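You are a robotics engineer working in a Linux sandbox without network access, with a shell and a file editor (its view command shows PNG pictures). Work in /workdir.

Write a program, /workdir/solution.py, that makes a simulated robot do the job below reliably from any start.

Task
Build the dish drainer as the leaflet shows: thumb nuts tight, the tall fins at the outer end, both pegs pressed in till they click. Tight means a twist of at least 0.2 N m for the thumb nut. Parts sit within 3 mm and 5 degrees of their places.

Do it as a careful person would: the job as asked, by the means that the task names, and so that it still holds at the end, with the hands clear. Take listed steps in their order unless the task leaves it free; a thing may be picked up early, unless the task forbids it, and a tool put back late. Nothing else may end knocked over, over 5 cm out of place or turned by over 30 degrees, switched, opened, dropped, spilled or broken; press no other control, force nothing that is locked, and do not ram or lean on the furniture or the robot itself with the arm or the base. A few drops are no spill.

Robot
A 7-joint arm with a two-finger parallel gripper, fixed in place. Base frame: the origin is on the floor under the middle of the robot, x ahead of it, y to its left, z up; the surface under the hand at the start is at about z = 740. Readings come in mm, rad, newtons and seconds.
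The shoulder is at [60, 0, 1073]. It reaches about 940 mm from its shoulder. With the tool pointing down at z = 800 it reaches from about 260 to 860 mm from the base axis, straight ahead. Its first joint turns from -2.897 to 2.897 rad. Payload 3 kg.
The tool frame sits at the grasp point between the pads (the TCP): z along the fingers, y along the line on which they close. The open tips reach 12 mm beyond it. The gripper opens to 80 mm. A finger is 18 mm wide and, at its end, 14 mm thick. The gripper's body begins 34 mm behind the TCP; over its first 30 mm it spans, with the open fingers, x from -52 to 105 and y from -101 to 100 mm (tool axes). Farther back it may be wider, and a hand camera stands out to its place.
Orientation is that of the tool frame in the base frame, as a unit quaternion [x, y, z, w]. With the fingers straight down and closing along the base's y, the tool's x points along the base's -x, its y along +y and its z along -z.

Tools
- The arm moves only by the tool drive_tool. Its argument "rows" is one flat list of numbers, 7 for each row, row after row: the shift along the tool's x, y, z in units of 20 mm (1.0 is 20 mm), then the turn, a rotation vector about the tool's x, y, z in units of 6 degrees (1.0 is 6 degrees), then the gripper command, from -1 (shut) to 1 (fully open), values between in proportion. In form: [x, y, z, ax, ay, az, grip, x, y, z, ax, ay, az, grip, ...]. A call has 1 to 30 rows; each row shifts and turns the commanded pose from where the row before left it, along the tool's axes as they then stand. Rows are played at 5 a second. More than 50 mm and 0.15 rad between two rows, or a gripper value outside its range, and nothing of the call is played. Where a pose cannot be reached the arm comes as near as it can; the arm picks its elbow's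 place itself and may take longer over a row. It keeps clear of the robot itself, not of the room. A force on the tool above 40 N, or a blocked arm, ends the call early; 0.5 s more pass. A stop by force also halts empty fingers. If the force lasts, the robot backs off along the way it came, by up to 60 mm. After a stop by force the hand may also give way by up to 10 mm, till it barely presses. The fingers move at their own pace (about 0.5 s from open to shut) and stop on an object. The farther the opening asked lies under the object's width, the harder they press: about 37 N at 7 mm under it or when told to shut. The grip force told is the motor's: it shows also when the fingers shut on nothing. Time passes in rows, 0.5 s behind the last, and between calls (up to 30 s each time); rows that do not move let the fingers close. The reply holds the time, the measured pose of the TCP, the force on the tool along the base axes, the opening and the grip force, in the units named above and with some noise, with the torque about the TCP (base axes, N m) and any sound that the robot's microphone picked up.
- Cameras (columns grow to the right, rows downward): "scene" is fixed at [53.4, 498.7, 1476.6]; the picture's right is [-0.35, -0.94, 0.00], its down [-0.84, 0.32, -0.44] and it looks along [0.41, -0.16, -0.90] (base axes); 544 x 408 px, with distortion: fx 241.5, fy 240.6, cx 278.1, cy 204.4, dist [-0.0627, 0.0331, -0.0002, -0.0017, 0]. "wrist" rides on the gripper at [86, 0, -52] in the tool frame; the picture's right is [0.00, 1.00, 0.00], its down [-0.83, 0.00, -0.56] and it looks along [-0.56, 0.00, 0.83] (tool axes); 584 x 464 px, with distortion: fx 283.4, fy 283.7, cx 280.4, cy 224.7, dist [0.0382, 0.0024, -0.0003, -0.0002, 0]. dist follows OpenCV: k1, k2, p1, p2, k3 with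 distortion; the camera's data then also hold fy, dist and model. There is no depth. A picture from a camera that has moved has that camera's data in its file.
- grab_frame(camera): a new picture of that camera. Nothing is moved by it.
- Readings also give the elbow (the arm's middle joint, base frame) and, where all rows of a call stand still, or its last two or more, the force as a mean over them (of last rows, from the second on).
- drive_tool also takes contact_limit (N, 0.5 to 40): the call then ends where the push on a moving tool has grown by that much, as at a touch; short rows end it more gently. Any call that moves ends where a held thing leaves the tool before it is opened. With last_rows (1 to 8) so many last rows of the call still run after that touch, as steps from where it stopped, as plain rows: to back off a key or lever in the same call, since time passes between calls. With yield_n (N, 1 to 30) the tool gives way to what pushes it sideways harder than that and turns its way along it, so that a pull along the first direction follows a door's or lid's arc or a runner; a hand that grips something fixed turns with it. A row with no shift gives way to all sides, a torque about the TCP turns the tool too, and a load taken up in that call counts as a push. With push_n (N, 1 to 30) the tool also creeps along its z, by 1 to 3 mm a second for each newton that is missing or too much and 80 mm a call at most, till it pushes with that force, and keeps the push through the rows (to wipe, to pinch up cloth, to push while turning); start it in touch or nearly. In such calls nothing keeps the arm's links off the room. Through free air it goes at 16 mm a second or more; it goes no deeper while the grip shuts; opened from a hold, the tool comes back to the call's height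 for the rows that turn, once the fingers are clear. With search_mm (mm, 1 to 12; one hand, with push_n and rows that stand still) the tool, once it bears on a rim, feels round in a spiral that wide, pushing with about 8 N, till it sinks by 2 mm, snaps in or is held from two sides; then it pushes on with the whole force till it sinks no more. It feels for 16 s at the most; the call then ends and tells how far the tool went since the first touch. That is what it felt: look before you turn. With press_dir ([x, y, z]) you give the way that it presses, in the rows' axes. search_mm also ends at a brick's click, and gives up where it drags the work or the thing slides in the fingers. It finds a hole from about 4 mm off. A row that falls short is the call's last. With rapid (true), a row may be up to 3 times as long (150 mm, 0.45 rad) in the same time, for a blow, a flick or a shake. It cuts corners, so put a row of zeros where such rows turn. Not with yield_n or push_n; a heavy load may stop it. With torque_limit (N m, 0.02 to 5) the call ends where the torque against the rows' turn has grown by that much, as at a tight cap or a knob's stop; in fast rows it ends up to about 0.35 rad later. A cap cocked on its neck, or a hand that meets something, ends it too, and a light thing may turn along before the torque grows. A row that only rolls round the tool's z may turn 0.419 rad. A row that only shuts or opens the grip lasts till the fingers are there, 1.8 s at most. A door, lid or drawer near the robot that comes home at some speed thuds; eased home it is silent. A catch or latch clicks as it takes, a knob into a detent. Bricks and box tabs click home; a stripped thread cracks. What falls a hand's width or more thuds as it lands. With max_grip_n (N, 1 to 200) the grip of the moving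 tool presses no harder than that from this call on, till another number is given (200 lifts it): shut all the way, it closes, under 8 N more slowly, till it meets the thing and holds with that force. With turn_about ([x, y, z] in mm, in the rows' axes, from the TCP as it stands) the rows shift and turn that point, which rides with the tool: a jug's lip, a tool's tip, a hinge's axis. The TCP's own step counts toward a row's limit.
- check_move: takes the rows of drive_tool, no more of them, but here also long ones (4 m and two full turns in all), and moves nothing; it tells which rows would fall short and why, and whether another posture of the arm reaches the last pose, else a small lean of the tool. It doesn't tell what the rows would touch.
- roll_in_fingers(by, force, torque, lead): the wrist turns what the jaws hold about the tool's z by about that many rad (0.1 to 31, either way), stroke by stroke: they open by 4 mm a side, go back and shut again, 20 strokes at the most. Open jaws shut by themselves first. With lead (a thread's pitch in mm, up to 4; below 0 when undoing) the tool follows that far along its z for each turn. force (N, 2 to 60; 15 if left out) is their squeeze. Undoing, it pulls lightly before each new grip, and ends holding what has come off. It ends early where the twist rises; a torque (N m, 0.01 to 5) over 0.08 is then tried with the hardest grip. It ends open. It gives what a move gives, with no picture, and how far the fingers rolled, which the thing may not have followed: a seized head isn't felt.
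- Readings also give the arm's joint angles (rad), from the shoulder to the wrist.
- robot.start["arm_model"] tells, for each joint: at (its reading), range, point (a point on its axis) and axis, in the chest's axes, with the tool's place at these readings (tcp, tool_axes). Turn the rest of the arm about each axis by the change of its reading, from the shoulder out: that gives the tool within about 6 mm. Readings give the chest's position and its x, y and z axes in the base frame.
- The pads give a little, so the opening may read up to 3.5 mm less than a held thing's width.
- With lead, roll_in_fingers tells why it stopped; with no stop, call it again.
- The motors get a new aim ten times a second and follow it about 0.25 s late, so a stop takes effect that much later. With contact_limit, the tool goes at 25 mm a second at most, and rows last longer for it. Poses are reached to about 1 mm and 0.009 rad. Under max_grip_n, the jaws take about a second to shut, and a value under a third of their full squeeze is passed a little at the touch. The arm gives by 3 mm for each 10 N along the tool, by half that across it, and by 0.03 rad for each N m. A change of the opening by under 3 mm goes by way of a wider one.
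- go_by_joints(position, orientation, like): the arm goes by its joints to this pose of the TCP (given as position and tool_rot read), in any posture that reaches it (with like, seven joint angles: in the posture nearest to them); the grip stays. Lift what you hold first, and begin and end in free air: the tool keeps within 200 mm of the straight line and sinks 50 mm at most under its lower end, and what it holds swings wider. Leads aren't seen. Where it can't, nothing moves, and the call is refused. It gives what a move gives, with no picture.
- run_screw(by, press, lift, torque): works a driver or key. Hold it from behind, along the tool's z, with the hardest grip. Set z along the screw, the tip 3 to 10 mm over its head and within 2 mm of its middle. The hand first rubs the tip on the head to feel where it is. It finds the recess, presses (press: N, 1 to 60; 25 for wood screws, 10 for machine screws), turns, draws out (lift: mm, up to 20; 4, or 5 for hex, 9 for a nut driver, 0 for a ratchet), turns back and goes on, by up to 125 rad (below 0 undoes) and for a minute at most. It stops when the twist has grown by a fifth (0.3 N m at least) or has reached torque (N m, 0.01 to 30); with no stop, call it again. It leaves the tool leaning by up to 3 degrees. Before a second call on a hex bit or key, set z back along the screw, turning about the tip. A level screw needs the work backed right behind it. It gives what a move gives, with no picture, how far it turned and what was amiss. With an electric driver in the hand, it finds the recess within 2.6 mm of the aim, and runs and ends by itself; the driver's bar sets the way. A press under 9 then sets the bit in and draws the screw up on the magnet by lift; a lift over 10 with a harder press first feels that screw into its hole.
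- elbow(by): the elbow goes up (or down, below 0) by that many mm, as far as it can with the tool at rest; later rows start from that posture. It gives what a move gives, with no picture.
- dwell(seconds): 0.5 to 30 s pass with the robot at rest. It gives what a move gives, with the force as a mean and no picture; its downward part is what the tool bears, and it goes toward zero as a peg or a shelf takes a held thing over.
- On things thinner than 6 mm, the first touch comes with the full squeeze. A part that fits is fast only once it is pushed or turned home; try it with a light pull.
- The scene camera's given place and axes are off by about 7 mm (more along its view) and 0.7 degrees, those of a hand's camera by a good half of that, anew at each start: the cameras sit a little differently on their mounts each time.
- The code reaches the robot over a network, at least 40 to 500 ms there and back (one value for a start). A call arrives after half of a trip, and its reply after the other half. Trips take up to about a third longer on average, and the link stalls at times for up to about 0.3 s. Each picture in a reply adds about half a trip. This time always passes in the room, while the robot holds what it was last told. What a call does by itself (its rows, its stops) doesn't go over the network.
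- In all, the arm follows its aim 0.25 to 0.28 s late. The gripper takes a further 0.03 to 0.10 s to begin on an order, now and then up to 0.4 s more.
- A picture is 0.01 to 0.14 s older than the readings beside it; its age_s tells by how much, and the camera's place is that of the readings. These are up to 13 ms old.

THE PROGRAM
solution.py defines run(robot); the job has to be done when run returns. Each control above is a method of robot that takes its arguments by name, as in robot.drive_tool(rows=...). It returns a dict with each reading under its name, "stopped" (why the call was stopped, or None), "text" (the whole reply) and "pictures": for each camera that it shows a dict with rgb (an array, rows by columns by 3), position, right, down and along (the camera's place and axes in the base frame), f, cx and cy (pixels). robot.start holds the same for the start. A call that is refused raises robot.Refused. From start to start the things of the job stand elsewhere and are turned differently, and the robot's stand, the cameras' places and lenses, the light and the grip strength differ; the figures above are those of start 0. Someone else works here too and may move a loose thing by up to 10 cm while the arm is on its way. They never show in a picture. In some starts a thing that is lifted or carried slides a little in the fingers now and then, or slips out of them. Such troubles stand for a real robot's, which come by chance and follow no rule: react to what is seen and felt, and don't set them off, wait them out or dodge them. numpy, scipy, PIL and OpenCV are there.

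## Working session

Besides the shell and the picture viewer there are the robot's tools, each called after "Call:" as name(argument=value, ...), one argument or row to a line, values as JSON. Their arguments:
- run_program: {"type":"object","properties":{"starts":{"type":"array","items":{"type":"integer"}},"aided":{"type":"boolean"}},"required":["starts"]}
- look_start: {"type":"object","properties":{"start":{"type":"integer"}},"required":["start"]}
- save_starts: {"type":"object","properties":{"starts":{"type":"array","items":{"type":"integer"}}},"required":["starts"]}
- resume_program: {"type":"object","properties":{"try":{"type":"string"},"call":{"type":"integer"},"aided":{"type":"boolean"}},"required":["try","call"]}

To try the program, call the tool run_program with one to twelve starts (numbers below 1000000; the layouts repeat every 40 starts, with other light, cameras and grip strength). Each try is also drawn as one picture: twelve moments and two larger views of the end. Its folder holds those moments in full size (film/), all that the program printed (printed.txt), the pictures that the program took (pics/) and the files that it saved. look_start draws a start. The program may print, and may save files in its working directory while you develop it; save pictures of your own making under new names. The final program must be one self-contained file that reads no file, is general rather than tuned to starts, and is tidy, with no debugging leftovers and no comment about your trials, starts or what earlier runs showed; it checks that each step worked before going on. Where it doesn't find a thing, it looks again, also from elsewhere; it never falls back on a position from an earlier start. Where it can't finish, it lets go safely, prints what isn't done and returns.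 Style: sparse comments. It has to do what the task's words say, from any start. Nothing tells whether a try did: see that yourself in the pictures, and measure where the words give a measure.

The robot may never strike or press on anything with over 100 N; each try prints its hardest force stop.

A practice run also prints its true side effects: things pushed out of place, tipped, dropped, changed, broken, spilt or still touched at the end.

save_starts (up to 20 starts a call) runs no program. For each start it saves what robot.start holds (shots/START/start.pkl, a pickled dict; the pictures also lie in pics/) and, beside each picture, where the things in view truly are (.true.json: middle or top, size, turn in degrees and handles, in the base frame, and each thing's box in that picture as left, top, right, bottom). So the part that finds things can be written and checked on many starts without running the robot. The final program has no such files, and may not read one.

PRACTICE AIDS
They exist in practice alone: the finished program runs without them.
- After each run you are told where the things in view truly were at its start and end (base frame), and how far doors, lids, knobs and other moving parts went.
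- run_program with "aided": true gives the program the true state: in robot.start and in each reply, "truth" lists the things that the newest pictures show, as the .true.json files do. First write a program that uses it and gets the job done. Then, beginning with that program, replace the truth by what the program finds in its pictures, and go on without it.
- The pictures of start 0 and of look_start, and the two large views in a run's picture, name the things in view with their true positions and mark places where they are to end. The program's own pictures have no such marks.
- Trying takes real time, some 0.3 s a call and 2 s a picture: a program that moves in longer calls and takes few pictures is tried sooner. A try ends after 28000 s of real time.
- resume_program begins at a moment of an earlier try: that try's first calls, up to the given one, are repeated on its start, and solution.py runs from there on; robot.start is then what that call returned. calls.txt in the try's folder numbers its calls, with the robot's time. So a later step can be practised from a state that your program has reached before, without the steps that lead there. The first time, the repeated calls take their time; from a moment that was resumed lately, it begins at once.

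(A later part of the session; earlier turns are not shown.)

```bash
cd /workdir; cat src/c_view.py src/d_scene.py
```

```text
def ramp(value, low, high):
    return np.clip((value - low) / (high - low), 0, 1)


def sample(image, pixels, how=cv2.INTER_LINEAR):
    flat = pixels.reshape(-1, 2).astype(np.float32)
    grid = np.resize(flat, (len(flat) // 1024 + 1, 1024, 2))
    values = cv2.remap(image, grid, None, how, borderMode=cv2.BORDER_REPLICATE)
    depth = image.shape[2:]
    return values.reshape(-1, *depth)[:len(flat)].reshape(pixels.shape[:-1] + depth)


def edge_field(image, blur, strong):
    """Edge strength, up to one, along twice the edge's angle; clutter then sums to nothing."""
    image = cv2.GaussianBlur(image, (0, 0), 0.8)
    dx, dy = (cv2.Sobel(image, cv2.CV_32F, i, 1 - i) / 8 for i in (1, 0))
    field = np.dstack([(dx * dx - dy * dy).sum(2), 2 * (dx * dy).sum(2)])
    field /= (dx * dx + dy * dy).sum(2)[..., None] + strong ** 2
    return cv2.GaussianBlur(field, (0, 0), blur)


def doubled(normals):
    return np.stack([normals[..., 0] ** 2 - normals[..., 1] ** 2,
                     2 * normals[..., 0] * normals[..., 1]], -1)


class View:
    """One wrist picture, with the pose of the tool and the place of the fingers."""

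    def __init__(self, picture, width):
        axes = np.column_stack([picture[key] for key in ('right', 'down', 'along')])
        camera = rigid(Rotation.from_matrix(axes).as_matrix(), picture['position'])
        self.tool = camera @ inv(CAMERA_MOUNT)
        self.focus = np.array([picture['f'], picture.get('fy', picture['f'])])
        self.centre = np.array([picture['cx'], picture['cy']])
        self.lens = picture.get('dist', np.zeros(5))
        self.rgb = np.asarray(picture['rgb'], np.float32)[..., :3]
        self.size = np.array(self.rgb.shape[1::-1])
        self.smooth = cv2.GaussianBlur(255 * (self.rgb / 255) ** 1.6, (0, 0), 0.7)
        self.field = edge_field(self.rgb, 1.2, 5.0)
        self.fingers = finger_shape(width)

    def pixels(self, points):
        x, y = np.moveaxis(points[..., :2] / np.maximum(points[..., 2:], 1), -1, 0)
        k1, k2, p1, p2, k3 = self.lens
        r = np.minimum(x * x + y * y, 4)
        gain = 1 + r * (k1 + r * (k2 + r * k3))
        return self.centre + self.focus * np.stack(
            [x * gain + 2 * p1 * x * y + p2 * (r + 2 * x * x),
             y * gain + 2 * p2 * x * y + p1 * (r + 2 * y * y)], -1)

    def covers(self, points):
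        pixels = self.pixels(points)
        inside = (pixels > 4) & (pixels < self.size - (5, 14))
        return inside.all(-1) & (points[..., 2] > 20)

    def free(self, mount):
        """A mask of the picture without its border and the fingers."""
        mask = np.zeros(self.size[::-1], np.float32)
        mask[5:-14, 5:-5] = 1
        pixels = self.pixels(carry(inv(mount), self.fingers.skin)).clip(-2000, 2000)
        for finger in np.split(pixels.astype(np.int32), 2):
            cv2.fillConvexPoly(mask, cv2.convexHull(finger), 0)
        return cv2.erode(mask, np.ones((7, 7), np.uint8))

    def nearest_edges(self, pixels, normals, reach):
        """How far along each normal the likeliest edge lies, and how strong it is."""
        steps = np.arange(-reach - 1.5, reach + 1.51, 0.5)
        lines = pixels[:, None] + steps[:, None] * normals[:, None]
        sideways = (normals[:, ::-1] * (-1, 1))[:, None]
        profile = sum(sample(self.smooth, lines + k * sideways, cv2.INTER_CUBIC) for k in (-1, 0, 1))
        slope = norm(profile[:, 4:] - profile[:, :-4], axis=2) / 6
        before, here, after, steps = slope[:, :-2], slope[:, 1:-1], slope[:, 2:], steps[3:-3]
        merit = np.sqrt(here) * np.exp(-(steps / reach) ** 2) * (here >= before) * (here > after)
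        best = np.arange(len(pixels)), merit.argmax(1)
        bend = np.minimum(before[best] - 2 * here[best] + after[best], -1e-6)
        found = merit[best] > 0
        offsets = steps[best[1]] + 0.25 * (before[best] - after[best]) / bend * found
        return offsets, here[best] * found


ROUND = ('nut', 'peg')
ON_TABLE = np.array([10.0, 10.0, 0.2, 0.05, 0.05, 8.0])


class Scene:
    """The parts as far as they are known, and the means to measure them in pictures."""

    def __init__(self):
        self.parts = []
        self.mount = CAMERA_MOUNT.copy()
        self.table = TABLE
        self.tint = np.ones(3)

    def of(self, kind):
        return [part for part in self.parts if part.kind == kind]

    def loose(self, kind):
        return [part for part in self.of(kind) if part.seat is None]

    def lacks(self, kind):
        return len(self.of(kind)) < STOCK[kind]

    def balance(self, views):
        """Takes the grey table top as the neutral colour."""
        rgb = np.vstack([view.rgb[view.size[1] // 3::4, ::4].reshape(-1, 3) for view in views])
        grey = (np.ptp(rgb, axis=1) < 0.25 * rgb.max(1)) & (abs(rgb.mean(1) - 90) < 45)
        self.tint = np.median(rgb[grey] / rgb[grey].mean(1, keepdims=True), axis=0)

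    def shade(self, rgb, colour):
        """How much like the named colour these pixels are, from 0 to 1."""
        red, green, blue = np.moveaxis(rgb / self.tint.astype(np.float32) + 3, -1, 0)
        warmth = (red - blue) / (red + blue)
        wood, teal = ramp(warmth, 0.16, 0.25), ramp((green - red) / (green + red), 0.06, 0.14)
        if colour in ('wood', 'teal'):
            return wood if colour == 'wood' else teal
        return (1 - wood) * (1 - teal) * (ramp(green, 110, 145) if colour == 'pale'
                                          else ramp(warmth, 0.09, 0.05))

    def in_sight(self, points, view, own=None):
        camera = view.tool @ self.mount
        seen = view.covers(carry(inv(camera), points))
        screens = [(view.fingers, view.tool, 1.5)]
        screens += [(part.shape, part.pose, 0.3) for part in self.parts if part is not own]
        screens += [(own.shape, own.pose, -0.3)] if own else []
        for shape, pose, grow in screens:
            if seen.any():
                back = inv(pose)
                seen[seen] = ~shape.hides(carry(back, points[seen]), carry(back, camera[:3, 3]), grow)
        return seen

    def outline(self, part, view):
        """The part's visible edge points: in the room, in the picture, and their normals there."""
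        camera = view.tool @ self.mount
        points, tangents = part.shape.edges(carry(inv(part.pose), camera[:3, 3]))
        points, tangents = carry(part.pose, points), tangents @ part.pose[:3, :3].T
        local = carry(inv(camera), points)
        pixels = view.pixels(local)
        along = view.pixels(local + 0.5 * tangents @ camera[:3, :3]) - pixels
        length = norm(along, axis=1)
        keep = self.in_sight(points, view, part) & (length * local[:, 2] > 0.12 * view.focus[0])
        return points[keep], pixels[keep], along[keep, ::-1] * (-1, 1) / length[keep, None]

    def search(self, part, views, pivot, spans, count=9):
        """Moves the part to the best of a grid of poses around the pivot."""
        grid = np.array(list(itertools.product(
            *[np.linspace(-span, span, count) if span else [0.0] for span in spans])))
        turns = Rotation.from_rotvec(grid[:, 3:], degrees=True).as_matrix()
        merit = np.zeros(len(grid))
        for view in views:
            points, _, normals = self.outline(part, view)
            skip = len(points) // 150 + 1
            moved = carry(inv(pivot), points[::skip]) @ turns.transpose(0, 2, 1) + grid[:, None, :3]
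            pixels = view.pixels(carry(inv(view.tool @ self.mount) @ pivot, moved))
            merit += skip * (sample(view.field, pixels) * doubled(normals[::skip])).sum((1, 2))
        best = grid[np.argmax(merit - 1e-3 * norm(grid, axis=1))]
        part.pose = pivot @ twist(best) @ inv(pivot) @ part.pose

    def fit(self, part, views, pivot, spread, reaches=(4, 3, 2, 2), calibrate=False):
        """Draws the model onto the edges in the pictures; may correct the camera's mount too."""
        first, mount = part.pose, self.mount
        stiffness = 1 / np.r_[spread, [10, 10, 10, 1, 1, 1] if calibrate else [1e-4] * 6] ** 2
        change = np.zeros(12)
        for reach in reaches:
            slopes, misses, weights = [np.zeros((0, 12))], [[]], [[]]
            for view in views:
                points, pixels, normals = self.outline(part, view)
                if not len(points):
                    continue
                offsets, strength = view.nearest_edges(pixels, normals, reach)
                camera = view.tool @ self.mount
                local = carry(inv(camera), points)
                pull = np.column_stack([((view.pixels(local + 0.1 * axis) - pixels) * normals).sum(1)
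                                        for axis in np.eye(3)]) / 0.1
                push = pull @ camera[:3, :3].T @ pivot[:3, :3]
                lever = carry(inv(pivot), points) - change[:3]
                slopes.append(np.c_[push, np.radians(np.cross(lever, push)),
                                    -pull, -np.radians(np.cross(local, pull))])
                misses.append(offsets)
                weights.append(ramp(strength, 2, 12))
            slopes, misses, weights = map(np.concatenate, (slopes, misses, weights))
            step = np.zeros(12)
            for width in np.geomspace(reach, max(0.5, reach / 5), 10):
                trust = weights / (1 + ((slopes @ step - misses) / width) ** 2) ** 2
                step = np.linalg.solve(slopes.T @ (slopes * trust[:, None]) + np.diag(stiffness),
                                       slopes.T @ (trust * misses) - stiffness * change)
            change += step
            part.pose = pivot @ twist(change[:6]) @ inv(pivot) @ first
            self.mount = mount @ twist(change[6:])

    def support(self, part, views):
        """The share of the part's visible edge points that the pictures bear out, and their number."""
        hits = total = 0
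        for view in views:
            _, pixels, normals = self.outline(part, view)
            if len(pixels):
                offsets, strength = view.nearest_edges(pixels, normals, 2)
                aligned = (sample(view.field, pixels) * doubled(normals)).sum(1) > 0.05
                hits += np.sum((abs(offsets) < 1.3) & (strength > 2.5) & aligned)
                total += len(pixels)
        return hits / max(total, 1), total

    def hue(self, part, views):
        """The share of the part's visible surface that has the colour it should have."""
        hits = total = 0
        skip = len(part.shape.skin) // 300 + 1
        skin, paint = part.skin[::skip], part.shape.paint[::skip]
        for view in views:
            seen = self.in_sight(skin, view, part)
            rgb = sample(view.rgb, view.pixels(carry(inv(view.tool @ self.mount), skin)))
            for colour in set(paint) - {'any'}:
                shade = self.shade(rgb[seen & (paint == colour)], colour)
                hits, total = hits + shade.sum(), total + len(shade)
        return hits / max(total, 1)

    def likeness(self, part, views):
        share, count = self.support(part, views)
        return share * ramp(self.hue(part, views), 0.15, 0.6) * ramp(count, 0, 16)

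    def best_views(self, part, views, count=4):
        def worth(view):
            distance = norm((view.tool @ self.mount)[:3, 3] - part.middle)
            return len(self.outline(part, view)[0]) / distance
        return sorted(views, key=worth, reverse=True)[:count]

    def settle(self, part, views, span=6.0, turn=3.0):
        """Fits a part that is roughly placed on level ground, and tells how well it is seen."""
        views = self.best_views(part, views)
        pivot = frame(*part.middle)
        self.search(part, views, pivot, (span, span, 0, 0, 0, turn * (part.kind not in ROUND)))
        self.fit(part, views, pivot, ON_TABLE * (1, 1, 1, 1, 1, 0.01 if part.kind in ROUND else 1))
        return self.likeness(part, views)

    def overlaps(self, part):
        others = [other.skin for other in self.parts if other is not part]
        if not others:
            return False
        distance, _ = cKDTree(np.vstack(others)).query(part.skin[::3], distance_upper_bound=4.5)
        return np.isfinite(distance).mean() > 0.3
```

```bash
cd /workdir; cat src/e_find.py src/f_arm.py src/g_plan.py
```

```text
LIKE = 0.4


def hallmark(kind, rest):
    """The shape by which a part is first spotted from above."""
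    if kind == 'peg' and rest[2, 2] > 0.9:
        shape = Shape('teal')
        shape.prism(ring(0, 0, 8, 10), 0, 116)
        shape.circle(0, 0, 116, 8.4, 16)
    elif kind == 'rack':
        shape = Shape('wood')
        shape.block(-110, 110, -68, 68, 0, 8)
        for x, side, height in itertools.product(RACK_SLOTS, (-5, 5), FIN_HEIGHTS.values()):
            shape.line((x + side, -25, height + 7), (x + side, 25, height + 7))
    else:
        shape = SHAPES[kind]
    return shape


def plan_of(shape, rest):
    """Layers of level edges with their normals, and points inside and just outside the outline."""
    eye = carry(inv(rest), 5000 * UP)
    points, tangents = shape.edges(eye)
    seen = ~shape.hides(points + 1.5 * eye / norm(eye), eye, 0.6)
    points, tangents = carry(rest, points), tangents @ rest[:3, :3].T
    seen &= abs(tangents[:, 2]) < 0.25
    layers, total = [], seen.sum()
    while seen.any():
        layer = seen & (points[:, 2] > points[seen, 2].max() - 5)
        if layer.sum() > 0.2 * total:
            layers.append((points[layer, 2].mean(), points[layer, :2], tangents[layer, 1::-1] * (-1, 1)))
        seen &= ~layer
    flat = carry(rest, shape.skin)[:, :2]
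    hull = cv2.convexHull(flat.astype(np.float32))
    spans = [spaced(low - 9, high + 9, 2.5) for low, high in zip(flat.min(0), flat.max(0))]
    grid = np.array(list(itertools.product(*spans)))
    depth = np.array([cv2.pointPolygonTest(hull, tuple(point), True) for point in grid])
    return layers, grid[(depth > 1) & (depth < 25)], grid[(depth < -3) & (depth > -9)]


def level_map(scene, views, grid, height, colour, blur):
    """Edges and colour on a level plane, averaged over the views."""
    points = np.dstack([grid, np.full(grid.shape[:2], height)])
    total, weight = np.zeros((*grid.shape[:2], 3), np.float32), np.full(grid.shape[:2], 0.4)
    for view in views:
        local = carry(inv(view.tool @ scene.mount), points).astype(np.float32)
        pixels = view.pixels(local).astype(np.float32)
        rgb = cv2.remap(view.rgb, pixels, None, cv2.INTER_LINEAR, borderMode=cv2.BORDER_REPLICATE)
        free = cv2.remap(view.free(scene.mount), pixels, None, cv2.INTER_NEAREST)
        free *= (local[..., 2] > 20) * np.minimum(1, 450 / norm(local, axis=2)) ** 2
        total += np.dstack([edge_field(rgb, blur, 6.0), scene.shade(rgb, colour)]) * free[..., None]
        weight += free
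    return (total / weight[..., None]).astype(np.float32)


def likely_places(scene, views, kind, rest, centre, reach):
    """Poses within reach of the centre at which such a part may lie, the likeliest first."""
    shape = hallmark(kind, rest)
    layers, inside, outside = plan_of(shape, rest)
    radius = norm(outside, axis=1).max()
    cell = max(2.5, radius / 45)
    half, size = int(radius / cell) + 2, int(reach / cell)
    steps = cell * np.arange(-size - half, size + half + 1)
    grid = np.dstack(np.meshgrid(centre[0] + steps, centre[1] + steps))
    maps = [level_map(scene, views, grid, scene.table + z, shape.colour, 0.8) for z, _, _ in layers]
    count = sum(len(points) for _, points, _ in layers)
    best, turns = np.full((2 * size + 1,) * 2, -9.0), np.zeros((2 * size + 1,) * 2)
    upright_round = kind in ROUND and abs(rest[2, 2]) > 0.9
    even = np.allclose(inside.mean(0), 0, atol=2) and kind != 'slab'
    for yaw in [0] if upright_round else np.arange(0, 180 if even else 360, min(10, 100 * cell / radius)):
        turn = frame(yaw=yaw)[:2, :2].T

        def cells(points):
            return tuple(np.round(points @ turn / cell + half).astype(int).T[::-1])

        merit = 0
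        for (_, points, normals), image in zip(layers, maps):
            kernel = np.zeros((2 * half + 1, 2 * half + 1, 3), np.float32)
            np.add.at(kernel[..., :2], cells(points), 2 * doubled(normals @ turn) / count)
            if image is maps[-1] and shape.colour != 'grey':
                np.add.at(kernel[..., 2], cells(inside), 1 / len(inside))
                np.add.at(kernel[..., 2], cells(outside), -0.8 / len(outside))
            merit = merit + cv2.matchTemplate(image, kernel, cv2.TM_CCORR)
        turns[merit > best] = yaw
        best = np.maximum(best, merit)
    while best.max() > 0.12:
        row, column = map(int, np.unravel_index(best.argmax(), best.shape))
        yield frame(*grid[row + half, column + half], scene.table, turns[row, column]) @ rest, best.max()
        cv2.circle(best, (column, row), int(14 / cell) + 1, -9.0, -1)


def resting(kind, pitch=0.0, roll=0.0, lift=0.0):
    pose = frame(pitch=pitch, roll=roll)
    skin = carry(pose, SHAPES[kind].skin)
    return shifted(pose, (*-(skin.min(0) + skin.max(0))[:2] / 2, lift - skin[:, 2].min()))


def spot(scene, views, kind, rest, centre, reach):
    """Adds missing parts of a kind that lie within reach of the centre to the scene."""
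    def keep(likeness, part, enough):
        if scene.lacks(kind) and likeness > enough and not scene.overlaps(part):
            scene.parts.append(part)
            note('  found', kind, part.middle, '%.2f' % likeness)  #dbg
            return True
        return False

    doubtful = []
    for pose, _ in itertools.islice(likely_places(scene, views, kind, rest, centre, reach), 40):
        part = Part(kind, pose)
        if not scene.overlaps(part):
            likeness = scene.settle(part, views)
            if not keep(likeness, part, 0.7):
                doubtful.append((likeness, part))
        if not scene.lacks(kind) or len(doubtful) == 5:
            break
    for likeness, part in sorted(doubtful, key=lambda pair: -pair[0]):
        keep(likeness, part, LIKE)


def spot_slab(scene, views):
    """Finds the slab roughly; it is checked in one picture, as the camera is not calibrated yet."""
    best, most = None, LIKE
    places = likely_places(scene, views, 'slab', resting('slab'), (350, 200), 700)
    for (pose, _), yaw in itertools.product(itertools.islice(places, 2), (0, 180)):
        slab = Part('slab', pose @ frame(yaw=yaw))
        view = scene.best_views(slab, views, 1)
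        scene.search(slab, view, slab.pose, (12, 12, 9, 0, 0, 2), 7)
        scene.fit(slab, view, slab.pose, (10, 10, 10, 0.7, 0.7, 3), (5, 4, 3, 2))
        likeness = scene.likeness(slab, view)
        if likeness > most:
            best, most = Part('slab', frame(*slab.pose[:2, 3], pose[2, 3], heading(slab.pose[:3, 0]))), likeness
    return best


def calibrate(scene, slab, views):
    """Measures the slab together with how the camera really sits on its mount."""
    start, trials = slab.pose, []
    for depth in (0, -7, 7):
        slab.pose, scene.mount = start, CAMERA_MOUNT @ frame(z=depth)
        for reaches, height in (((12, 10, 8, 6, 4), 0.1), ((6, 4, 3, 2, 2), 5)):
            scene.fit(slab, views, slab.pose, (10, 10, height, 0.01, 0.01, 5), reaches, calibrate=True)
        trials.append((scene.likeness(slab, views), slab.pose, scene.mount))
    likeness, slab.pose, scene.mount = max(trials, key=lambda trial: trial[0])
    scene.table = slab.pose[2, 3] - SLAB_THICKNESS
    return likeness


def spot_leaflet(scene, views, slab):
    """Finds the leaflet, which leans back somewhere beyond the slab."""
    out = slab.pose[:3, 1] * np.sign(slab.pose[:2, 1] @ slab.pose[:2, 3])
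    base = frame(*slab.middle[:2], scene.table, heading(out))
    poses = np.array([base @ frame(x, y, 0, yaw) for x, y, yaw in itertools.product(
        range(84, 270, 8), range(-240, 241, 12), range(-24, 25, 3))])
    merit = np.zeros(len(poses))
    for margin in (-7, 7):
        edge = 211 + margin
        points = carry(LEAFLET, [(0, y, -margin) for y in spaced(-200, 200, 50)]
                       + [(0, y, z) for y in (-edge, edge) for z in spaced(10, 200, 40)])
        points = points @ poses[:, :3, :3].transpose(0, 2, 1) + poses[:, None, :3, 3]
        for view in views:
            local = carry(inv(view.tool @ scene.mount), points)
            free = view.free(scene.mount) * (scene.shade(view.rgb, 'pale') - 0.5)
            merit -= margin * (sample(free, view.pixels(local)) * (local[..., 2] > 20)).sum(1)
    leaflet = Part('leaflet', poses[merit.argmax()])
    scene.settle(leaflet, views, 10)
    return leaflet


def spot_fins(scene, views, centre, reach):
    """Finds the rack, and tells the fins in its slots by their height."""
    scene.parts = [part for part in scene.parts if part.kind != 'rack']
    for pose, _ in itertools.islice(likely_places(scene, views, 'rack', np.eye(4), centre, reach), 4):
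        rack = Part('rack', pose)
        if scene.overlaps(rack):
            continue
        close = scene.best_views(rack, views, 6)
        fins = [Part('short fin', pose @ frame(x, 0, 8)) for x in RACK_SLOTS]
        scene.parts += [rack] + fins
        for span in (8, 2):
            seen = []
            for fin, x in zip(fins, RACK_SLOTS):
                trials = []
                for kind in FIN_HEIGHTS:
                    fin.kind, fin.shape, fin.pose = kind, SHAPES[kind], rack.pose @ frame(x, 0, 8)
                    trials.append((scene.settle(fin, close, span, span / 4), kind, fin.pose))
                likeness, fin.kind, fin.pose = max(trials, key=lambda trial: trial[0])
                fin.shape = SHAPES[fin.kind]
                if likeness > 0.55:
                    seen.append((fin, untwist(inv(rack.pose) @ fin.pose @ frame(-x, 0, -8))))
            if seen:
                rack.pose = rack.pose @ twist(np.median([offset for _, offset in seen], axis=0))
        del scene.parts[-7:]
        note('  rack', rack.middle, [fin.kind[0] for fin, _ in seen])  #dbg
        if seen:
            scene.parts += [rack] + [fin for fin, _ in seen]
            return


def is_gone(scene, part, views):
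    """Whether the pictures show the part's place well, and the part is not there."""
    views = scene.best_views(part, views, 2)
    if max(scene.in_sight(part.skin[::3], view, part).mean() for view in views) < 0.15:
        return False
    pose = part.pose
    gone = scene.likeness(part, views) < 0.45 and scene.settle(part, views, 4, 2) < 0.4
    part.pose = pose
    return gone


def is_table(scene, views, points):
    """Whether the pictures show bare table under and around these points."""
    points = np.vstack([points * (1, 1, 0) + (*offset, scene.table) for offset in ring(0, 0, 25, 6)])
    grey = total = 0
    for view in views:
        pixels = view.pixels(carry(inv(view.tool @ scene.mount), points))
        seen = scene.in_sight(points, view)
        grey, total = grey + seen * scene.shade(sample(view.rgb, pixels), 'grey'), total + seen
    return np.all(grey > 0.7 * total)


def take_stock(scene, views, centre, reach):
    """Looks for the parts that are missing from the scene."""
    if scene.lacks('tall fin') or scene.lacks('short fin'):
        if not scene.of('rack'):
            spot_fins(scene, views, centre, reach)
    if scene.lacks('stand'):
        spot(scene, views, 'stand', resting('stand'), centre, reach)
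    for stand, (kind, lift) in itertools.product(scene.of('stand'), (('divider', 18), ('peg', 6))):
        if scene.lacks(kind):
            spot(scene, views, kind, resting(kind, lift=lift), stand.middle, 90)
    for kind in ('holder', 'rail', 'nut'):
        if scene.lacks(kind):
            spot(scene, views, kind, resting(kind), centre, reach)


WRIST_RANGE = (-112.0, 202.0)


def to_polar(tool):
    """Azimuth, radius, height, turn of the wrist, and the tool's lean on two axes."""
    out = tool[:3, 3] - SHOULDER
    axes = (frame(yaw=-heading(out)) @ tool @ HAND_DOWN)[:3, :3]
    lean = np.cross(UP, axes[:, 2])
    lean *= angle(UP, axes[:, 2]) / max(norm(lean), 1e-9)
    turn = heading(Rotation.from_rotvec(-lean, degrees=True).apply(axes[:, 0]))
    return np.array([heading(out), norm(out[:2]), tool[2, 3], (turn + 135) % 360 - 135, *lean[:2]])


def from_polar(azimuth, radius, height, turn, side=0.0, inward=0.0):
    return (frame(*SHOULDER[:2], yaw=azimuth) @ twist([radius, 0, height, side, inward, 0])
            @ frame(yaw=turn) @ HAND_DOWN)


def posture(tool):
    """Where the elbow and the two wrist joints are for this pose; None if it is out of reach."""
    if not WRIST_RANGE[0] <= to_polar(tool)[3] <= WRIST_RANGE[1]:
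        return None
    fingers = tool[:3, 2]
    hub = tool[:3, 3] - 207 * fingers
    out = hub - SHOULDER - fingers * ((hub - SHOULDER) @ fingers)
    wrist = hub - 88 * out / norm(out)
    line = wrist - SHOULDER
    span = norm(line)
    if not 225 < span < 711:
        return None
    above = UP - line * line[2] / span ** 2
    along = (326.6 ** 2 - 392.8 ** 2 + span ** 2) / (2 * span)
    elbow = SHOULDER + line / span * along + above / norm(above) * np.sqrt(326.6 ** 2 - along ** 2)
    if angle(wrist - elbow, -out) - 90 < -16 or out[:2] @ (hub - SHOULDER)[:2] < 0:
        return None
    return elbow, wrist, hub


class Arm:
    """Moves the tool through poses given in the frame in which the pictures are measured."""

    def __init__(self, robot):
        self.robot, self.heard = robot, ''
        self.read(robot.start)
        self.see(robot.start)
        self.aim, self.doubt, self.opening = self.pose, 1.0, self.width

    def read(self, reply):
        self.reading = rigid(Rotation.from_quat(reply['tool_rot']).as_matrix(), reply['position'])
        self.force, self.torque = np.array(reply['force']), np.array(reply['torque'])
        self.width, self.stopped = reply['grip_width'], reply.get('stopped')
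        self.heard += str(reply.get('heard') or '')

    def see(self, reply):
        view = View(reply['pictures']['wrist'], self.width)
        self.bias = view.tool[:3, 3] - self.reading[:3, 3]
        return view

    def look(self):
        return self.see(self.robot.grab_frame(camera='wrist'))

    @property
    def pose(self):
        return shifted(self.reading, self.bias)

    def play(self, rows, **options):
        grip = float(np.clip(self.opening / 40 - 1, -1, 1))
        for first in range(0, len(rows), 30):
            flat = [float(value) for row in rows[first:first + 30] for value in (*row, grip)]
            self.read(self.robot.drive_tool(rows=flat, **options))
            if self.stopped and "row's line" in self.stopped:
                self.aim = shifted(self.aim, UP * (self.pose[2, 3] - self.aim[2, 3]))
                return False
            if self.stopped or 'push_n' in options:
                self.aim = self.pose
                return not self.stopped
        # Each stop scatters a little, so the commanded pose is estimated from several of them.
        steps = 20 * norm(np.array(rows)[:, :3], axis=1)
        self.doubt += (0.003 * steps.sum()) ** 2 + 0.02
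        if steps.any() and norm(self.force) < 2.5:
            gain = self.doubt / (self.doubt + 0.36 + (0.035 * steps.max()) ** 2)
            error = np.clip(untwist(inv(self.aim) @ self.pose), -4, 4)
            self.aim = self.aim @ twist(error * np.repeat([gain, 0.15], 3))
            self.doubt *= 1 - gain
        return True

    def go(self, *poses, step=45.0, turn=8.0, still=0, **options):
        """Goes through the poses in straight lines; False if the move was stopped."""
        rows = []
        for pose in poses:
            way = untwist(inv(self.aim) @ pose)
            count = int(max(1, np.ceil(norm(way[:3]) / step), np.ceil(norm(way[3:]) / turn)))
            for i in range(count):
                shift = Rotation.from_rotvec(-way[3:] * i / count, degrees=True).apply(way[:3])
                rows.append(np.r_[shift / 20, way[3:] / 6] / count)
            self.aim = pose
        return self.play(rows + [np.zeros(6)] * still, **options)

    def rise(self, by, **options):
        return self.go(shifted(self.aim, by * UP), **options)

    def roll(self, by, step, **options):
        count = int(np.ceil(abs(by) / step)) or 1
        self.aim = self.aim @ frame(yaw=by)
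        return self.play([np.r_[np.zeros(5), by / count / 6]] * count, **options)

    def jaws(self, opening, squeeze=200):
        self.opening = opening
        self.play([np.zeros(6)], max_grip_n=squeeze)


def looking_at(point, bearing, slant, distance):
    """The pose of the tool from which the camera sees the point, clear of the fingers."""
    tool = frame(yaw=bearing, pitch=34 - slant) @ HAND_DOWN
    camera = tool @ CAMERA_MOUNT
    return shifted(tool, point - distance * (camera[:3, 2] - 0.15 * camera[:3, 1]) - camera[:3, 3])


HEADROOM = 140.0


def gap(points, boxes):
    """The least distance between the points and the boxes; negative if a point is inside."""
    points = points[((points > boxes.min((0, 1)) - 30) & (points < boxes.max((0, 1)) + 30)).all(1)]
    out = abs(points[:, None] - boxes.mean(1)) - (boxes[:, 1] - boxes[:, 0]) / 2
    return (norm(np.maximum(out, 0), axis=2) + np.minimum(out.max(2), 0)).min(initial=30.0)


def lowest(tool, boxes):
    return tool[2, 3] + (boxes * tool[2, :3]).min(1).sum(1).min()


class Room:
    """The free space around the known parts, leaving out the one that is handled."""

    def __init__(self, scene, without=None):
        self.table = scene.table
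        self.cloud = np.vstack([np.zeros((0, 3))]
                               + [part.skin for part in scene.parts if part is not without])
        self.cloud = self.cloud[self.cloud[:, 2] > scene.table + 2]
        self.tall = self.cloud[self.cloud[:, 2] > scene.table + 60]

    def gaps(self, tool, opening, load=None):
        """The room left to the fingers and the load, and to the rest of the hand and the arm."""
        joints = posture(tool)
        if joints is None:
            return -99.0, -99.0
        points = carry(inv(tool), self.cloud)
        folded = np.c_[points[:, 0], abs(points[:, 1]) + FLARE * np.clip(points[:, 2] + 6, -25, 0),
                       points[:, 2]]
        finger = np.array([[(-9, opening / 2, -36), (9, opening / 2 + 14, 12)]])
        floor = min(lowest(tool, finger), lowest(tool, finger * (1, -1, 1))) - self.table
        near = min(gap(folded, finger), floor + 2)
        if load is not None:
            near = min(near, gap(points, load[None]), lowest(tool, load[None]) - self.table)
        elbow, wrist, hub = joints
        arm = min(norm(self.tall - joint, axis=1).min(initial=999) - 70
                  for joint in (hub, wrist, 0.8 * wrist + 0.2 * elbow, 0.6 * wrist + 0.4 * elbow))
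        return near, min(gap(points, BODY_BOXES), lowest(tool, BODY_BOXES) - self.table, arm)

    def crowding(self, tool, opening, rise):
        """A cost for the lack of room on the way straight down to this pose."""
        cost = 0.0
        for height in (0, rise, rise / 2, rise / 5):
            fingers, body = self.gaps(shifted(tool, height * UP), opening)
            if fingers < 0.3 or body < 3:
                return np.inf
            cost = max(cost, 6 * ramp(fingers, 5, 0) ** 2 + 6 * ramp(body, 22, 0) ** 2)
        return cost

    def route(self, start, goal, opening, load=None):
        """Poses that swing round the robot, as low as the things on the way allow."""
        a, b = to_polar(start), to_polar(goal)
        hang = 12 if load is None else max(12, load[1, 2])
        level = max(a[2], b[2], self.table + HEADROOM + hang)
        best, most = None, -np.inf
        for extra, radius in sorted(itertools.product(range(0, 281, 35), (900, 680, 560, 440)),
                                    key=lambda way: way[0] - way[1] / 4):
            stops = [a, a.copy(), b.copy(), b]
            for stop in stops[1:3]:
                stop[1:3] = min(stop[1], radius), level + extra
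            poses = []
            for p, q in zip(stops, stops[1:]):
                length = norm((q - p)[:3] * (np.radians(max(p[1], q[1])), 1, 1))
                count = int(np.ceil(max(length / 42, norm((q - p)[3:] + (q - p)[0] * np.eye(3)[0]) / 7.5)))
                poses += [from_polar(*(p + (q - p) * (i + 1) / count)) for i in range(count)]
            spare = np.inf
            for pose in poses:
                near = min(norm(pose[:3, 3] - end[:3, 3]) for end in (start, goal))
                spare = min(spare, min(self.gaps(pose, opening, load)) - min(20, 2 + near / 4))
                if spare <= most:
                    break
            if spare >= 0:
                return poses or [goal]
            if spare > most:
                best, most = poses, spare
        return best if most > -15 else None

    def sweep(self, tool):
        """The widest range through which the upright hand may turn here."""
        turns = np.arange(WRIST_RANGE[0] + 7, WRIST_RANGE[1] - 6, 5.0)
        room = np.array([self.gaps(from_polar(*to_polar(tool)[:3], turn), 34)[1] for turn in turns])
        for margin, enough in ((18, 140), (14, 90), (10, 55), (7, 35), (4, 15)):
            ends = np.flatnonzero(np.diff(np.r_[False, room > margin, False])).reshape(-1, 2)
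            low, high = max(turns[ends - (0, 1)], key=np.ptp, default=(0, 0))
            if high - low >= enough:
                return low, high
        raise Setback('there is no room to turn the nut')


class Grip:
    """A way to hold a part: the tool's pose in the part's frame, and the part's width there."""

    def __init__(self, place, yaw, pitch, width, play, cost=0.0):
        self.pose = frame(*place, yaw=yaw, pitch=pitch) @ HAND_DOWN
        self.width, self.opening, self.cost = width, width + play, cost + abs(pitch) / 8


def tip_drop(pitch):
    return 12 * np.cos(np.radians(pitch)) + 9 * np.sin(np.radians(abs(pitch)))


def grips(kind):
    flat, round_ = (0, 180), range(0, 360, 15)
    pitches = (0, 12, -12, 24, -24, 36, -36)
    if kind == 'rail':
        ways = [Grip((x, 0, 3.5 + tip_drop(pitch)), yaw, pitch, 20, play, abs(x) / 25 + cost)
                for x in (0, 27, -27, 54, -54, 84, -84) for yaw in flat for pitch in pitches
                for play, cost in ((14, 0), (6, 1.5))]
    elif kind == 'nut':
        ways = [Grip((0, 0, 3 + tip_drop(pitch)), yaw, pitch, 24.5, play, abs(pitch) / 4 + cost)
                for yaw in round_ for pitch in pitches for play, cost in ((13, 0), (6, 1.5))]
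    elif kind.endswith('fin'):
        height = FIN_HEIGHTS[kind] - 3 * (kind == 'tall fin')
        ways = [Grip((0, 0, height), yaw + 90, pitch, 10, 8) for yaw in flat for pitch in pitches]
    elif kind == 'holder':
        ways = [Grip((x, 0, 70), yaw, pitch, 58, 18, abs(x) / 20)
                for x in (0, 25, -25) for yaw in flat for pitch in pitches]
        ways += [Grip((x, y, 72), yaw + 90, pitch, 3, 16, 5 + abs(y) / 20)
                 for x in (48.5, -48.5) for y in (0, 8, -8) for yaw in flat for pitch in pitches]
    elif kind == 'divider':
        ways = [Grip((0, 0, 94), yaw + 90, pitch, 5, 14) for yaw in flat for pitch in pitches]
    else:
        ways = [Grip((0, 0, 112), yaw, pitch, 16.8, 14, abs(pitch) / 4)
                for yaw in round_ for pitch in pitches]
    own = SHAPES[kind].skin
    return sorted((way for way in ways if gap(carry(inv(way.pose), own), BODY_BOXES) > 4),
                  key=lambda way: way.cost)
```

```bash
cd /workdir; cat src/h_job.py src/x_common.py src/y_dev.py
```

```text
STEPS = ([('rail', frame(RAIL_MIDDLE, y)) for y in RAIL_SIDES]
         + [('nut', frame(x, y, RAIL_HEIGHT)) for x, y in STUDS]
         + [('tall fin', frame(RAIL_MIDDLE + x, 0, 1.5)) for x in NOTCHES[:3]]
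         + [('short fin', frame(RAIL_MIDDLE + x, 0, 1.5)) for x in NOTCHES[3:]]
         + [('holder', frame(*FRAME)), ('divider', frame(*FRAME, 3.3))]
         + [('peg', frame(x, y, -12)) for x, y in SOCKETS])
# How far above its seat a part first meets the drainer, and how far above it sliding in ends.
ENGAGE = {'rail': (33, 0), 'nut': (11, 8), 'tall fin': (21, 0), 'short fin': (21, 0),
          'holder': (9, 0), 'divider': (79, 0), 'peg': (12, 4)}
THREAD_PITCH = 1.5
TIGHT = 0.3


def endings(seat, kind):
    """The poses in which a part may be let go so that it comes to rest on its seat, with costs."""
    leans = [(0, 0), (3, 0.5), (5, 1.5), (7, 3), (9, 4), (11, 4)][:6 if kind == 'short fin' else 1]
    return [(seat @ frame(z=16 + early, pitch=lean) @ frame(z=-16, yaw=yaw), lean / 2.5)
            for lean, early in leans for yaw in range(0, 360, 15 if kind in ROUND else 180)]


class Hand:
    """Looking, travelling, and picking up and putting down."""

    def __init__(self, robot):
        self.arm, self.scene = Arm(robot), Scene()
        self.slab = self.held = self.grip = self.in_hand = None
        self.overview, self.last_seen = [], {}

    def travel(self, goal):
        arm, load = self.arm, None
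        if self.held:
            points = carry(self.in_hand, self.held.shape.skin)
            load = np.array([points.min(0), points.max(0)])
        poses = Room(self.scene, self.held).route(arm.aim, goal, max(arm.opening, arm.width), load)
        if poses is None:
            raise Setback('there is no free way')
        arrived = arm.go(*poses, step=49, turn=8.5, still=1)
        self.check_hold()
        if not arrived or norm((arm.pose - goal)[:3, 3]) > 12:
            note('  travel', arm.stopped, (arm.pose - goal)[:3, 3])  #dbg
            arm.aim = arm.pose
            arm.rise(30, step=15, contact_limit=15)
            raise Setback('the arm was stopped on its way')

    def check_hold(self):
        if self.held and self.arm.width < 0.3 * self.grip.width:
            part, self.held = self.held, None
            self.scene.parts.remove(part)
            self.last_seen[part.kind] = np.r_[self.arm.pose[:2, 3], self.scene.table]
            self.arm.aim = self.arm.pose
            note('  LOST', self.arm.pose[:3, 3], self.arm.stopped, self.arm.heard)  #dbg
            raise Setback(f'the {part.kind} slipped out of the fingers')

    def look(self):
        view = self.arm.look()
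        if self.held:
            self.held.pose = view.tool @ self.in_hand
        return view

    def look_from(self, poses, count=9):
        views, room = [], Room(self.scene, self.held)
        for pose in poses:
            if len(views) < count and min(room.gaps(pose, 80)) > 20:
                self.travel(pose)
                views.append(self.look())
        return views

    def look_over(self, point):
        bearing = heading(point - SHOULDER)
        ways = ((-55, 30), (0, 12), (55, 30), (0, 48), (25, 52), (-25, 52), (110, 30))
        return self.look_from([looking_at(point, bearing + turn, slant, 310) for turn, slant in ways], 3)

    def survey(self):
        arm, scene = self.arm, self.scene
        arm.opening = 80
        bearings = sorted(range(-45, 100, 28), reverse=to_polar(arm.aim)[0] > 25)
        for radius, lean in ((440, 10), (520, -5), (380, 0)):
            self.overview += self.look_from([from_polar(b, radius, 1090, 0, 0, lean) for b in bearings])
            scene.balance(self.overview)
            self.slab = spot_slab(scene, self.overview)
            if self.slab:
                break
            bearings.reverse()
        else:
            raise Failed('the slab was not found')
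        scene.parts = [self.slab]
        leaflet = spot_leaflet(scene, self.overview, self.slab)
        scene.parts.append(leaflet)
        top = self.slab.pose[:3, 3]
        for ways in (((-70, 29, 280), (0, 6, 270), (0, 52, 270), (70, 29, 280)),
                     ((100, 25, 320), (35, 45, 300), (-35, 15, 300), (-100, 25, 320))):
            self.overview += self.look_from([looking_at(top, heading(top - SHOULDER) + turn, *way)
                                             for turn, *way in ways])
            if calibrate(scene, self.slab, self.overview) > 0.75:
                break
        else:
            raise Failed('the slab could not be measured')
        scene.settle(leaflet, self.overview)
        note('mount', untwist(inv(CAMERA_MOUNT) @ scene.mount), 'table', scene.table, len(self.overview))  #dbg
        take_stock(scene, self.overview, top, 620)
        for kind in STOCK:
            self.find(kind)

    def forget_what_is_gone(self, views):
        """Drops the loose things that are no longer in their places; tells if there were any."""
        scene = self.scene
        gone = [part for part in scene.parts if part.kind in STOCK and part.kind not in ('rack', 'stand')
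                and part.seat is None and part is not self.held and is_gone(scene, part, views)]
        for part in gone:
            note('  GONE', part.kind, part.middle)  #dbg
            scene.parts.remove(part)
            self.last_seen[part.kind] = part.middle
        return bool(gone)

    def find(self, kind):
        """Looks from ever more places until all things of a kind are accounted for."""
        middle = to_polar(self.slab.pose)[0]
        places = [from_polar(middle + turn, radius, self.scene.table, 0)[:3, 3] for radius, turn in
                  ((700, 25), (700, 0), (720, -25), (680, -45), (400, -40), (350, 0), (400, 40), (650, 50))]
        if kind in self.last_seen:
            places.insert(0, self.last_seen.pop(kind))
        for place in places:
            if not self.scene.lacks(kind):
                return
            self.arm.opening = 80
            views = self.look_over(place)
            if views:
                self.forget_what_is_gone(views)
                take_stock(self.scene, views, place, 280)
        if self.scene.lacks(kind):
            raise Failed(f'a {kind} was not found')

    def best_grip(self, part, seat):
        """The least costly grip for picking the part up and, if one is given, for its seat."""
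        room = Room(self.scene, part)
        best, least, known = None, np.inf, {}

        def crowding(tool, opening):
            key = (*np.round(tool[:3].ravel(), 2) + 0.0, opening)
            if key not in known:
                known[key] = room.crowding(tool, opening, 70) + abs(to_polar(tool)[3] - 20) / 400
            return known[key]

        for grip in grips(part.kind):
            if grip.cost >= least:
                break
            cost = grip.cost + crowding(part.pose @ grip.pose, grip.opening)
            if seat is not None and part.kind == 'nut':
                cost += 0 if (part.pose @ grip.pose)[2, 2] < -0.999 else np.inf
            elif seat is not None and cost < least:
                cost += min(crowding(self.slab.pose @ end @ grip.pose, grip.width + 3.5) + extra
                            for end, extra in endings(seat, part.kind))
            if cost < least:
                best, least = grip, cost
        return least, best

    def pick(self, part, grip):
        arm, scene = self.arm, self.scene
        tool = part.pose @ grip.pose
        note('pick', part.kind, part.middle, 'grip', untwist(grip.pose @ HAND_DOWN).round(), 'turn %.0f' % to_polar(tool)[3])  #dbg
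        arm.opening = max(grip.opening, 56)
        self.travel(shifted(tool, max(60, scene.table + HEADROOM - tool[2, 3]) * UP))
        view = self.look()
        before = part.pose  #dbg
        if self.forget_what_is_gone([view]):
            raise Setback('something has been moved')
        likeness = scene.settle(part, [view], 4, 2)
        note('  seen %.2f' % likeness, untwist(inv(before) @ part.pose).round(1))  #dbg
        tool = part.pose @ grip.pose
        above = shifted(tool, (part.skin[:, 2].max() + 22 - tool[2, 3]) * UP)
        arm.opening = grip.opening
        arrived = arm.go(above, step=18) and arm.go(tool, step=4, contact_limit=6)
        if arrived or norm((arm.pose - tool)[:3, 3]) < 2.5:
            arm.jaws(0)
        note('  width', arm.width, arm.force, untwist(inv(tool) @ arm.pose).round(1), arm.stopped)  #dbg
        if abs(arm.width - grip.width + 0.5) > 2.4:
            arm.jaws(grip.opening)
            arm.go(shifted(above, 30 * UP), step=8)
            raise Setback(f'the {part.kind} was missed')
        offset = untwist(inv(arm.pose) @ part.pose @ grip.pose) * (1, 0, 1, 0, 1, 0)
        self.held, self.grip, self.in_hand = part, grip, twist(offset) @ inv(grip.pose)
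        arm.rise(28, step=7)
        self.check_hold()
        arm.rise(30, step=15)
        self.check_hold()

    def measure_held(self, view):
        """Corrects the part's pose in the fingers, where it may have slid."""
        part, scene = self.held, self.scene
        trials = []
        for spans, spread, penalty in ((np.zeros(6), (0.4, 0.15, 0.4, 0.2, 0.6, 0.2), 0),
                                       ((9, 0, 9, 0, 12, 0), (2, 0.15, 2, 0.2, 3, 0.2), 0.1)):
            part.pose = view.tool @ self.in_hand
            scene.search(part, [view], view.tool, spans, 19)
            scene.fit(part, [view], view.tool, spread, (4, 3, 2, 2))
            trials.append((scene.support(part, [view])[0] - penalty, part.pose))
            note('  in hand %.2f' % (trials[-1][0] + penalty), untwist(inv(view.tool) @ part.pose @ inv(self.in_hand)).round(1))  #dbg
        _, part.pose = max(trials, key=lambda trial: trial[0])
        self.in_hand = inv(view.tool) @ part.pose

    def let_go(self, opening):
        self.arm.jaws(opening)
        self.held = None
        self.arm.rise(24, step=6)
        self.arm.rise(40, step=20, still=1)

    def put_down(self):
        """Stands the held part on a free patch of the table, within easy reach."""
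        arm, scene, part = self.arm, self.scene, self.held
        room, others = Room(scene, part), cKDTree(Room(scene, part).cloud[:, :2])
        middle, options = to_polar(self.slab.pose)[0], []
        for turn, radius, yaw in itertools.product(range(-48, 49, 4), range(320, 700, 25), (0, 90, 180, 270)):
            pose = from_polar(middle + turn, radius, scene.table, yaw) @ HAND_DOWN @ resting(part.kind)
            space = others.query(carry(pose, part.shape.skin[::7])[:, :2])[0].min()
            if space > 20:
                options.append((abs(radius - 480) / 20 - min(space, 90), pose))
        for _, pose in sorted(options, key=lambda option: option[0]):
            tool = pose @ inv(self.in_hand)
            if is_table(scene, self.overview, carry(pose, part.shape.skin[::7])) and room.crowding(
                    tool, self.grip.opening, 70) < 3:
                self.travel(shifted(tool, 40 * UP))
                self.measure_held(self.look())
                arm.go(shifted(pose @ inv(self.in_hand), 12 * UP), step=10)
                arm.rise(-20, step=2, contact_limit=4)
                part.pose = pose
                note('  put down', part.kind, part.middle)  #dbg
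                return self.let_go(self.grip.opening)
        raise Failed(f'there is no room to put the {part.kind} down')


class Job(Hand):
    """The steps of the leaflet."""

    def fetch(self, kind, seat):
        for other in [kind] + list(self.last_seen):
            self.find(other)
        options = [(*self.best_grip(part, seat), part) for part in self.scene.loose(kind)]
        cost, grip, part = min(options, key=lambda option: option[0])
        if grip is None:
            options = [(*self.best_grip(part, None), part) for part in self.scene.loose(kind)]
            cost, grip, part = min(options, key=lambda option: option[0])
            if grip is None:
                raise Failed(f'no {kind} is within reach')
            self.pick(part, grip)
            self.put_down()
            return self.fetch(kind, seat)
        self.pick(part, grip)

    def measure_slab(self, view):
        scene, slab = self.scene, self.slab
        before = slab.pose
        scene.fit(slab, [view], before, (0.4, 0.4, 0.02, 0.01, 0.01, 0.15))
        note('  slab', untwist(inv(before) @ slab.pose).round(1)[[0, 1, 5]], '%.2f %d' % scene.support(slab, [view]))  #dbg
        for part in scene.parts:
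            if part.seat is not None:
                part.pose = slab.pose @ part.seat

    def tool_for(self, end):
        return self.slab.pose @ end @ inv(self.in_hand)

    def height_over(self, end):
        return self.arm.pose[2, 3] - self.tool_for(end)[2, 3]

    def slide_in(self, end):
        """Lowers the held part into its place, feeling for the opening if it catches."""
        arm = self.arm
        engage, home = ENGAGE[self.held.kind]
        for _ in range(4):
            self.travel(shifted(self.tool_for(end), (engage + 28) * UP))
            view = self.look()
            self.measure_held(view)
            self.measure_slab(view)
            for height in (12, 7, 4):
                arm.go(shifted(self.tool_for(end), (engage + height) * UP), step=6, turn=2)
            for feel in (False, False, True):
                if feel:
                    down = [float(value) for value in -arm.aim[2, :3]]
                    arm.play([np.zeros(6)] * 5, push_n=8, search_mm=3, press_dir=down)
                else:
                    arm.go(shifted(arm.aim, -(self.height_over(end) - home + 2.5) * UP), step=2, contact_limit=6)
                self.check_hold()
                note('  down', feel, (arm.pose - self.tool_for(end))[:3, 3].round(1), arm.force, (arm.stopped or '')[:30 + 60 * feel])  #dbg
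                if self.height_over(end) < home + 2:
                    return
            arm.rise(engage + 20 - self.height_over(end), step=5)
        raise Setback(f'the {self.held.kind} did not go in')

    def place(self, seat):
        part, opening = self.held, self.grip.width + 3.5
        room = Room(self.scene, part)
        end, _ = min(endings(seat, part.kind), key=lambda end: (
            room.crowding(self.tool_for(end[0]), opening, ENGAGE[part.kind][0] + 28) + end[1]
            + abs(to_polar(self.tool_for(end[0]))[3] - 20) / 400))
        note('  end', untwist(inv(seat) @ end).round(), np.round(room.gaps(self.tool_for(end), opening)))  #dbg
        self.slide_in(end)
        if part.kind == 'peg':
            self.press()
        self.let_go(opening if part.kind in FIN_HEIGHTS else self.grip.opening)

    def press(self):
        arm = self.arm
        arm.heard = ''
        for _ in range(16):
            arm.rise(-1.3, step=0.7)
            note('  press', arm.force[2], arm.heard)  #dbg
            if 'snap' in arm.heard or 'click' in arm.heard:
                return
            if arm.force[2] > 30:
                break
        arm.rise(25, step=3)
        raise Setback('the peg did not click')

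    def screw(self, seat):
        arm = self.arm
        seated = self.slab.pose @ seat @ self.grip.pose
        low, high = Room(self.scene, self.held).sweep(seated)
        axes = from_polar(*to_polar(seated)[:3], high) @ inv(self.grip.pose)
        end = seat @ frame(yaw=heading(axes[:3, 0]) - heading(self.slab.pose[:3, 0]))
        self.slide_in(end)
        arm.rise(-1)
        stud = to_polar(self.slab.pose @ seat)[:2]
        start, floor, turned = arm.aim[2, 3], self.tool_for(end)[2, 3], high - low
        arm.jaws(0, 12)
        arm.roll(20, 7)
        arm.roll(high - low - 20, 23.9, torque_limit=0.1)
        arm.rise(3, step=1, contact_limit=3.5)
        note('  sweep', low, high, 'pull', arm.force, (arm.stopped or '')[:30])  #dbg
        if not arm.stopped and arm.force[2] > -2.5:
            arm.jaws(0)
            arm.rise(20, step=5)
            raise Setback('the nut did not catch the thread')
        part, self.held = self.held, None
        part.seat, part.pose = seat, self.slab.pose @ seat
        snug = False
        while turned < 4000:
            arm.jaws(34)
            arm.roll(to_polar(arm.aim)[3] - high, 23.9)
            arm.go(from_polar(*stud, max(floor, start - THREAD_PITCH * turned / 360), high))
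            arm.jaws(0, 200 if snug else 9)
            if snug:
                free = arm.roll(min(high - low, 72), 2.5, torque_limit=TIGHT)
            else:
                free = arm.roll(high - low, 23.9, torque_limit=0.1)
            turned += max(5, high - to_polar(arm.pose)[3])
            note('  stroke %.0f' % turned, arm.width, arm.force, arm.torque[2], (arm.stopped or '')[:60])  #dbg
            if snug and not free:
                return self.let_go(34)
            snug = not free
        self.let_go(34)
        raise Failed('a nut does not get tight')

    def misfit(self, part, views):
        """How far a part lies from its seat, in mm and degrees, and how well it is seen."""
        seat = part.pose = self.slab.pose @ part.seat
        self.scene.fit(part, views, seat, (1, 1, 1, 0.3, 3 if part.kind in FIN_HEIGHTS else 0.3, 0.3), (6, 4, 3, 2))
        error, likeness = untwist(inv(seat) @ part.pose), self.scene.likeness(part, views)
        part.pose = seat
        note('  sits', part.kind, error.round(1), '%.2f' % likeness)  #dbg
        return error, likeness

    def install(self, kind, seat):
        for _ in range(8):
            try:
                if self.held is None:
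                    self.fetch(kind, seat)
                part = self.held
                (self.screw if kind == 'nut' else self.place)(seat)
                part.seat = seat
                view = self.look()
                self.measure_slab(view)
                self.misfit(part, [view])
                return
            except Setback as setback:
                note('  SETBACK', setback)  #dbg
                trouble = setback
        raise Failed(trouble)

    def inspect(self):
        self.arm.opening = 80
        views = self.look_over(carry(self.slab.pose, (-60, 0, 40))) + self.look_over(carry(self.slab.pose, (120, 0, 50)))
        for part in self.scene.parts:
            if part.seat is not None:
                self.misfit(part, self.scene.best_views(part, views, 3))


def run(robot):
    robot = Spy(robot)  #dbg
    job, left = Job(robot), list(STEPS)
    try:
        job.survey()
        while left:
            job.install(*left[0])
            left.pop(0)
        job.inspect()
    except (Failed, Setback, robot.Refused) as trouble:
        print(f'Stopped: {trouble}. Not done:', ', '.join(kind for kind, _ in left))
        if job.held:
            job.put_down()


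KINDS={'drainer slab':'slab','notched rail':'rail','tall plate fin':'tall fin','short plate fin':'short fin','cutlery holder':'holder','cutlery divider':'divider','drying peg':'peg','thumb nut':'nut','peg holder':'stand','fin holder':'rack'}
def true_parts(things):
    out=[]
    for t in things:
        k=KINDS.get(t['name'])
        if k: out.append(Part(k,frame(t['centre'][0],t['centre'][1],t['foot_top_z'][0]+(17 if k=='slab' else 0),t.get('yaw',0))))
    return out
def overlay(scene,view,parts=None,k=2):
    im=cv2.resize(view.rgb[:,:,::-1].astype(np.uint8),None,fx=k,fy=k,interpolation=cv2.INTER_CUBIC)
    for part in (scene.parts if parts is None else parts):
        _,px,n=scene.outline(part,view)
        if not len(px): continue
        off,st=view.nearest_edges(px,n,2)
        for p,o,s in zip(px,off,st):
            cv2.circle(im,tuple(int(a) for a in np.round((p*k+(k-1)/2)*16)),10*k,(0,255,0) if abs(o)<1 and s>2.5 else (255,0,255),-1,cv2.LINE_AA,4)
    return im[::-1,::-1].copy()
import pickle,traceback,time
np.set_printoptions(suppress=True,precision=1,linewidth=200)
SPY=None
def note(*a): print('%4.0f'%(SPY.last['time_s'] if SPY else 0),*[round(float(x),2) if isinstance(x,(float,np.floating)) else x for x in a],file=LOG,flush=True)
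LOG=open('log.txt','w') if 'lib' not in globals().get('__mode__','') else None
class Spy:
    def __init__(s,robot):
        global SPY; SPY=s
        s.r=robot; s.start=robot.start; s.Refused=robot.Refused; s.n=0; s.last=robot.start; s.truth=robot.start.get('truth',[])
    def __getattr__(s,name):
        f=getattr(s.r,name)
        def call(**kw):
            o=f(**kw); s.n+=1
            if 'position' in o: s.last=o
            if 'truth' in o: s.truth=o['truth']
            if o.get('heard'): note('  HEARD',o['heard'])
            s.reply=o
            return o
        return call
_look=Hand.look
def look(self):
    v=_look(self); r=self.arm.robot; n=r.n
    o={**r.last,**r.reply,'mount':self.scene.mount,'tint':self.scene.tint,'parts':[(p.kind,p.pose,p.seat) for p in self.scene.parts],'held':self.scene.parts.index(self.held) if self.held else None}
    pickle.dump(o,open('p%04d.pkl'%n,'wb')); note('  [p%04d]'%n)
    return v
Hand.look=look
_run=run
def run(robot):
    try: _run(robot)
    except Exception: note(traceback.format_exc()); print(traceback.format_exc()[-600:])
    note('END')
```

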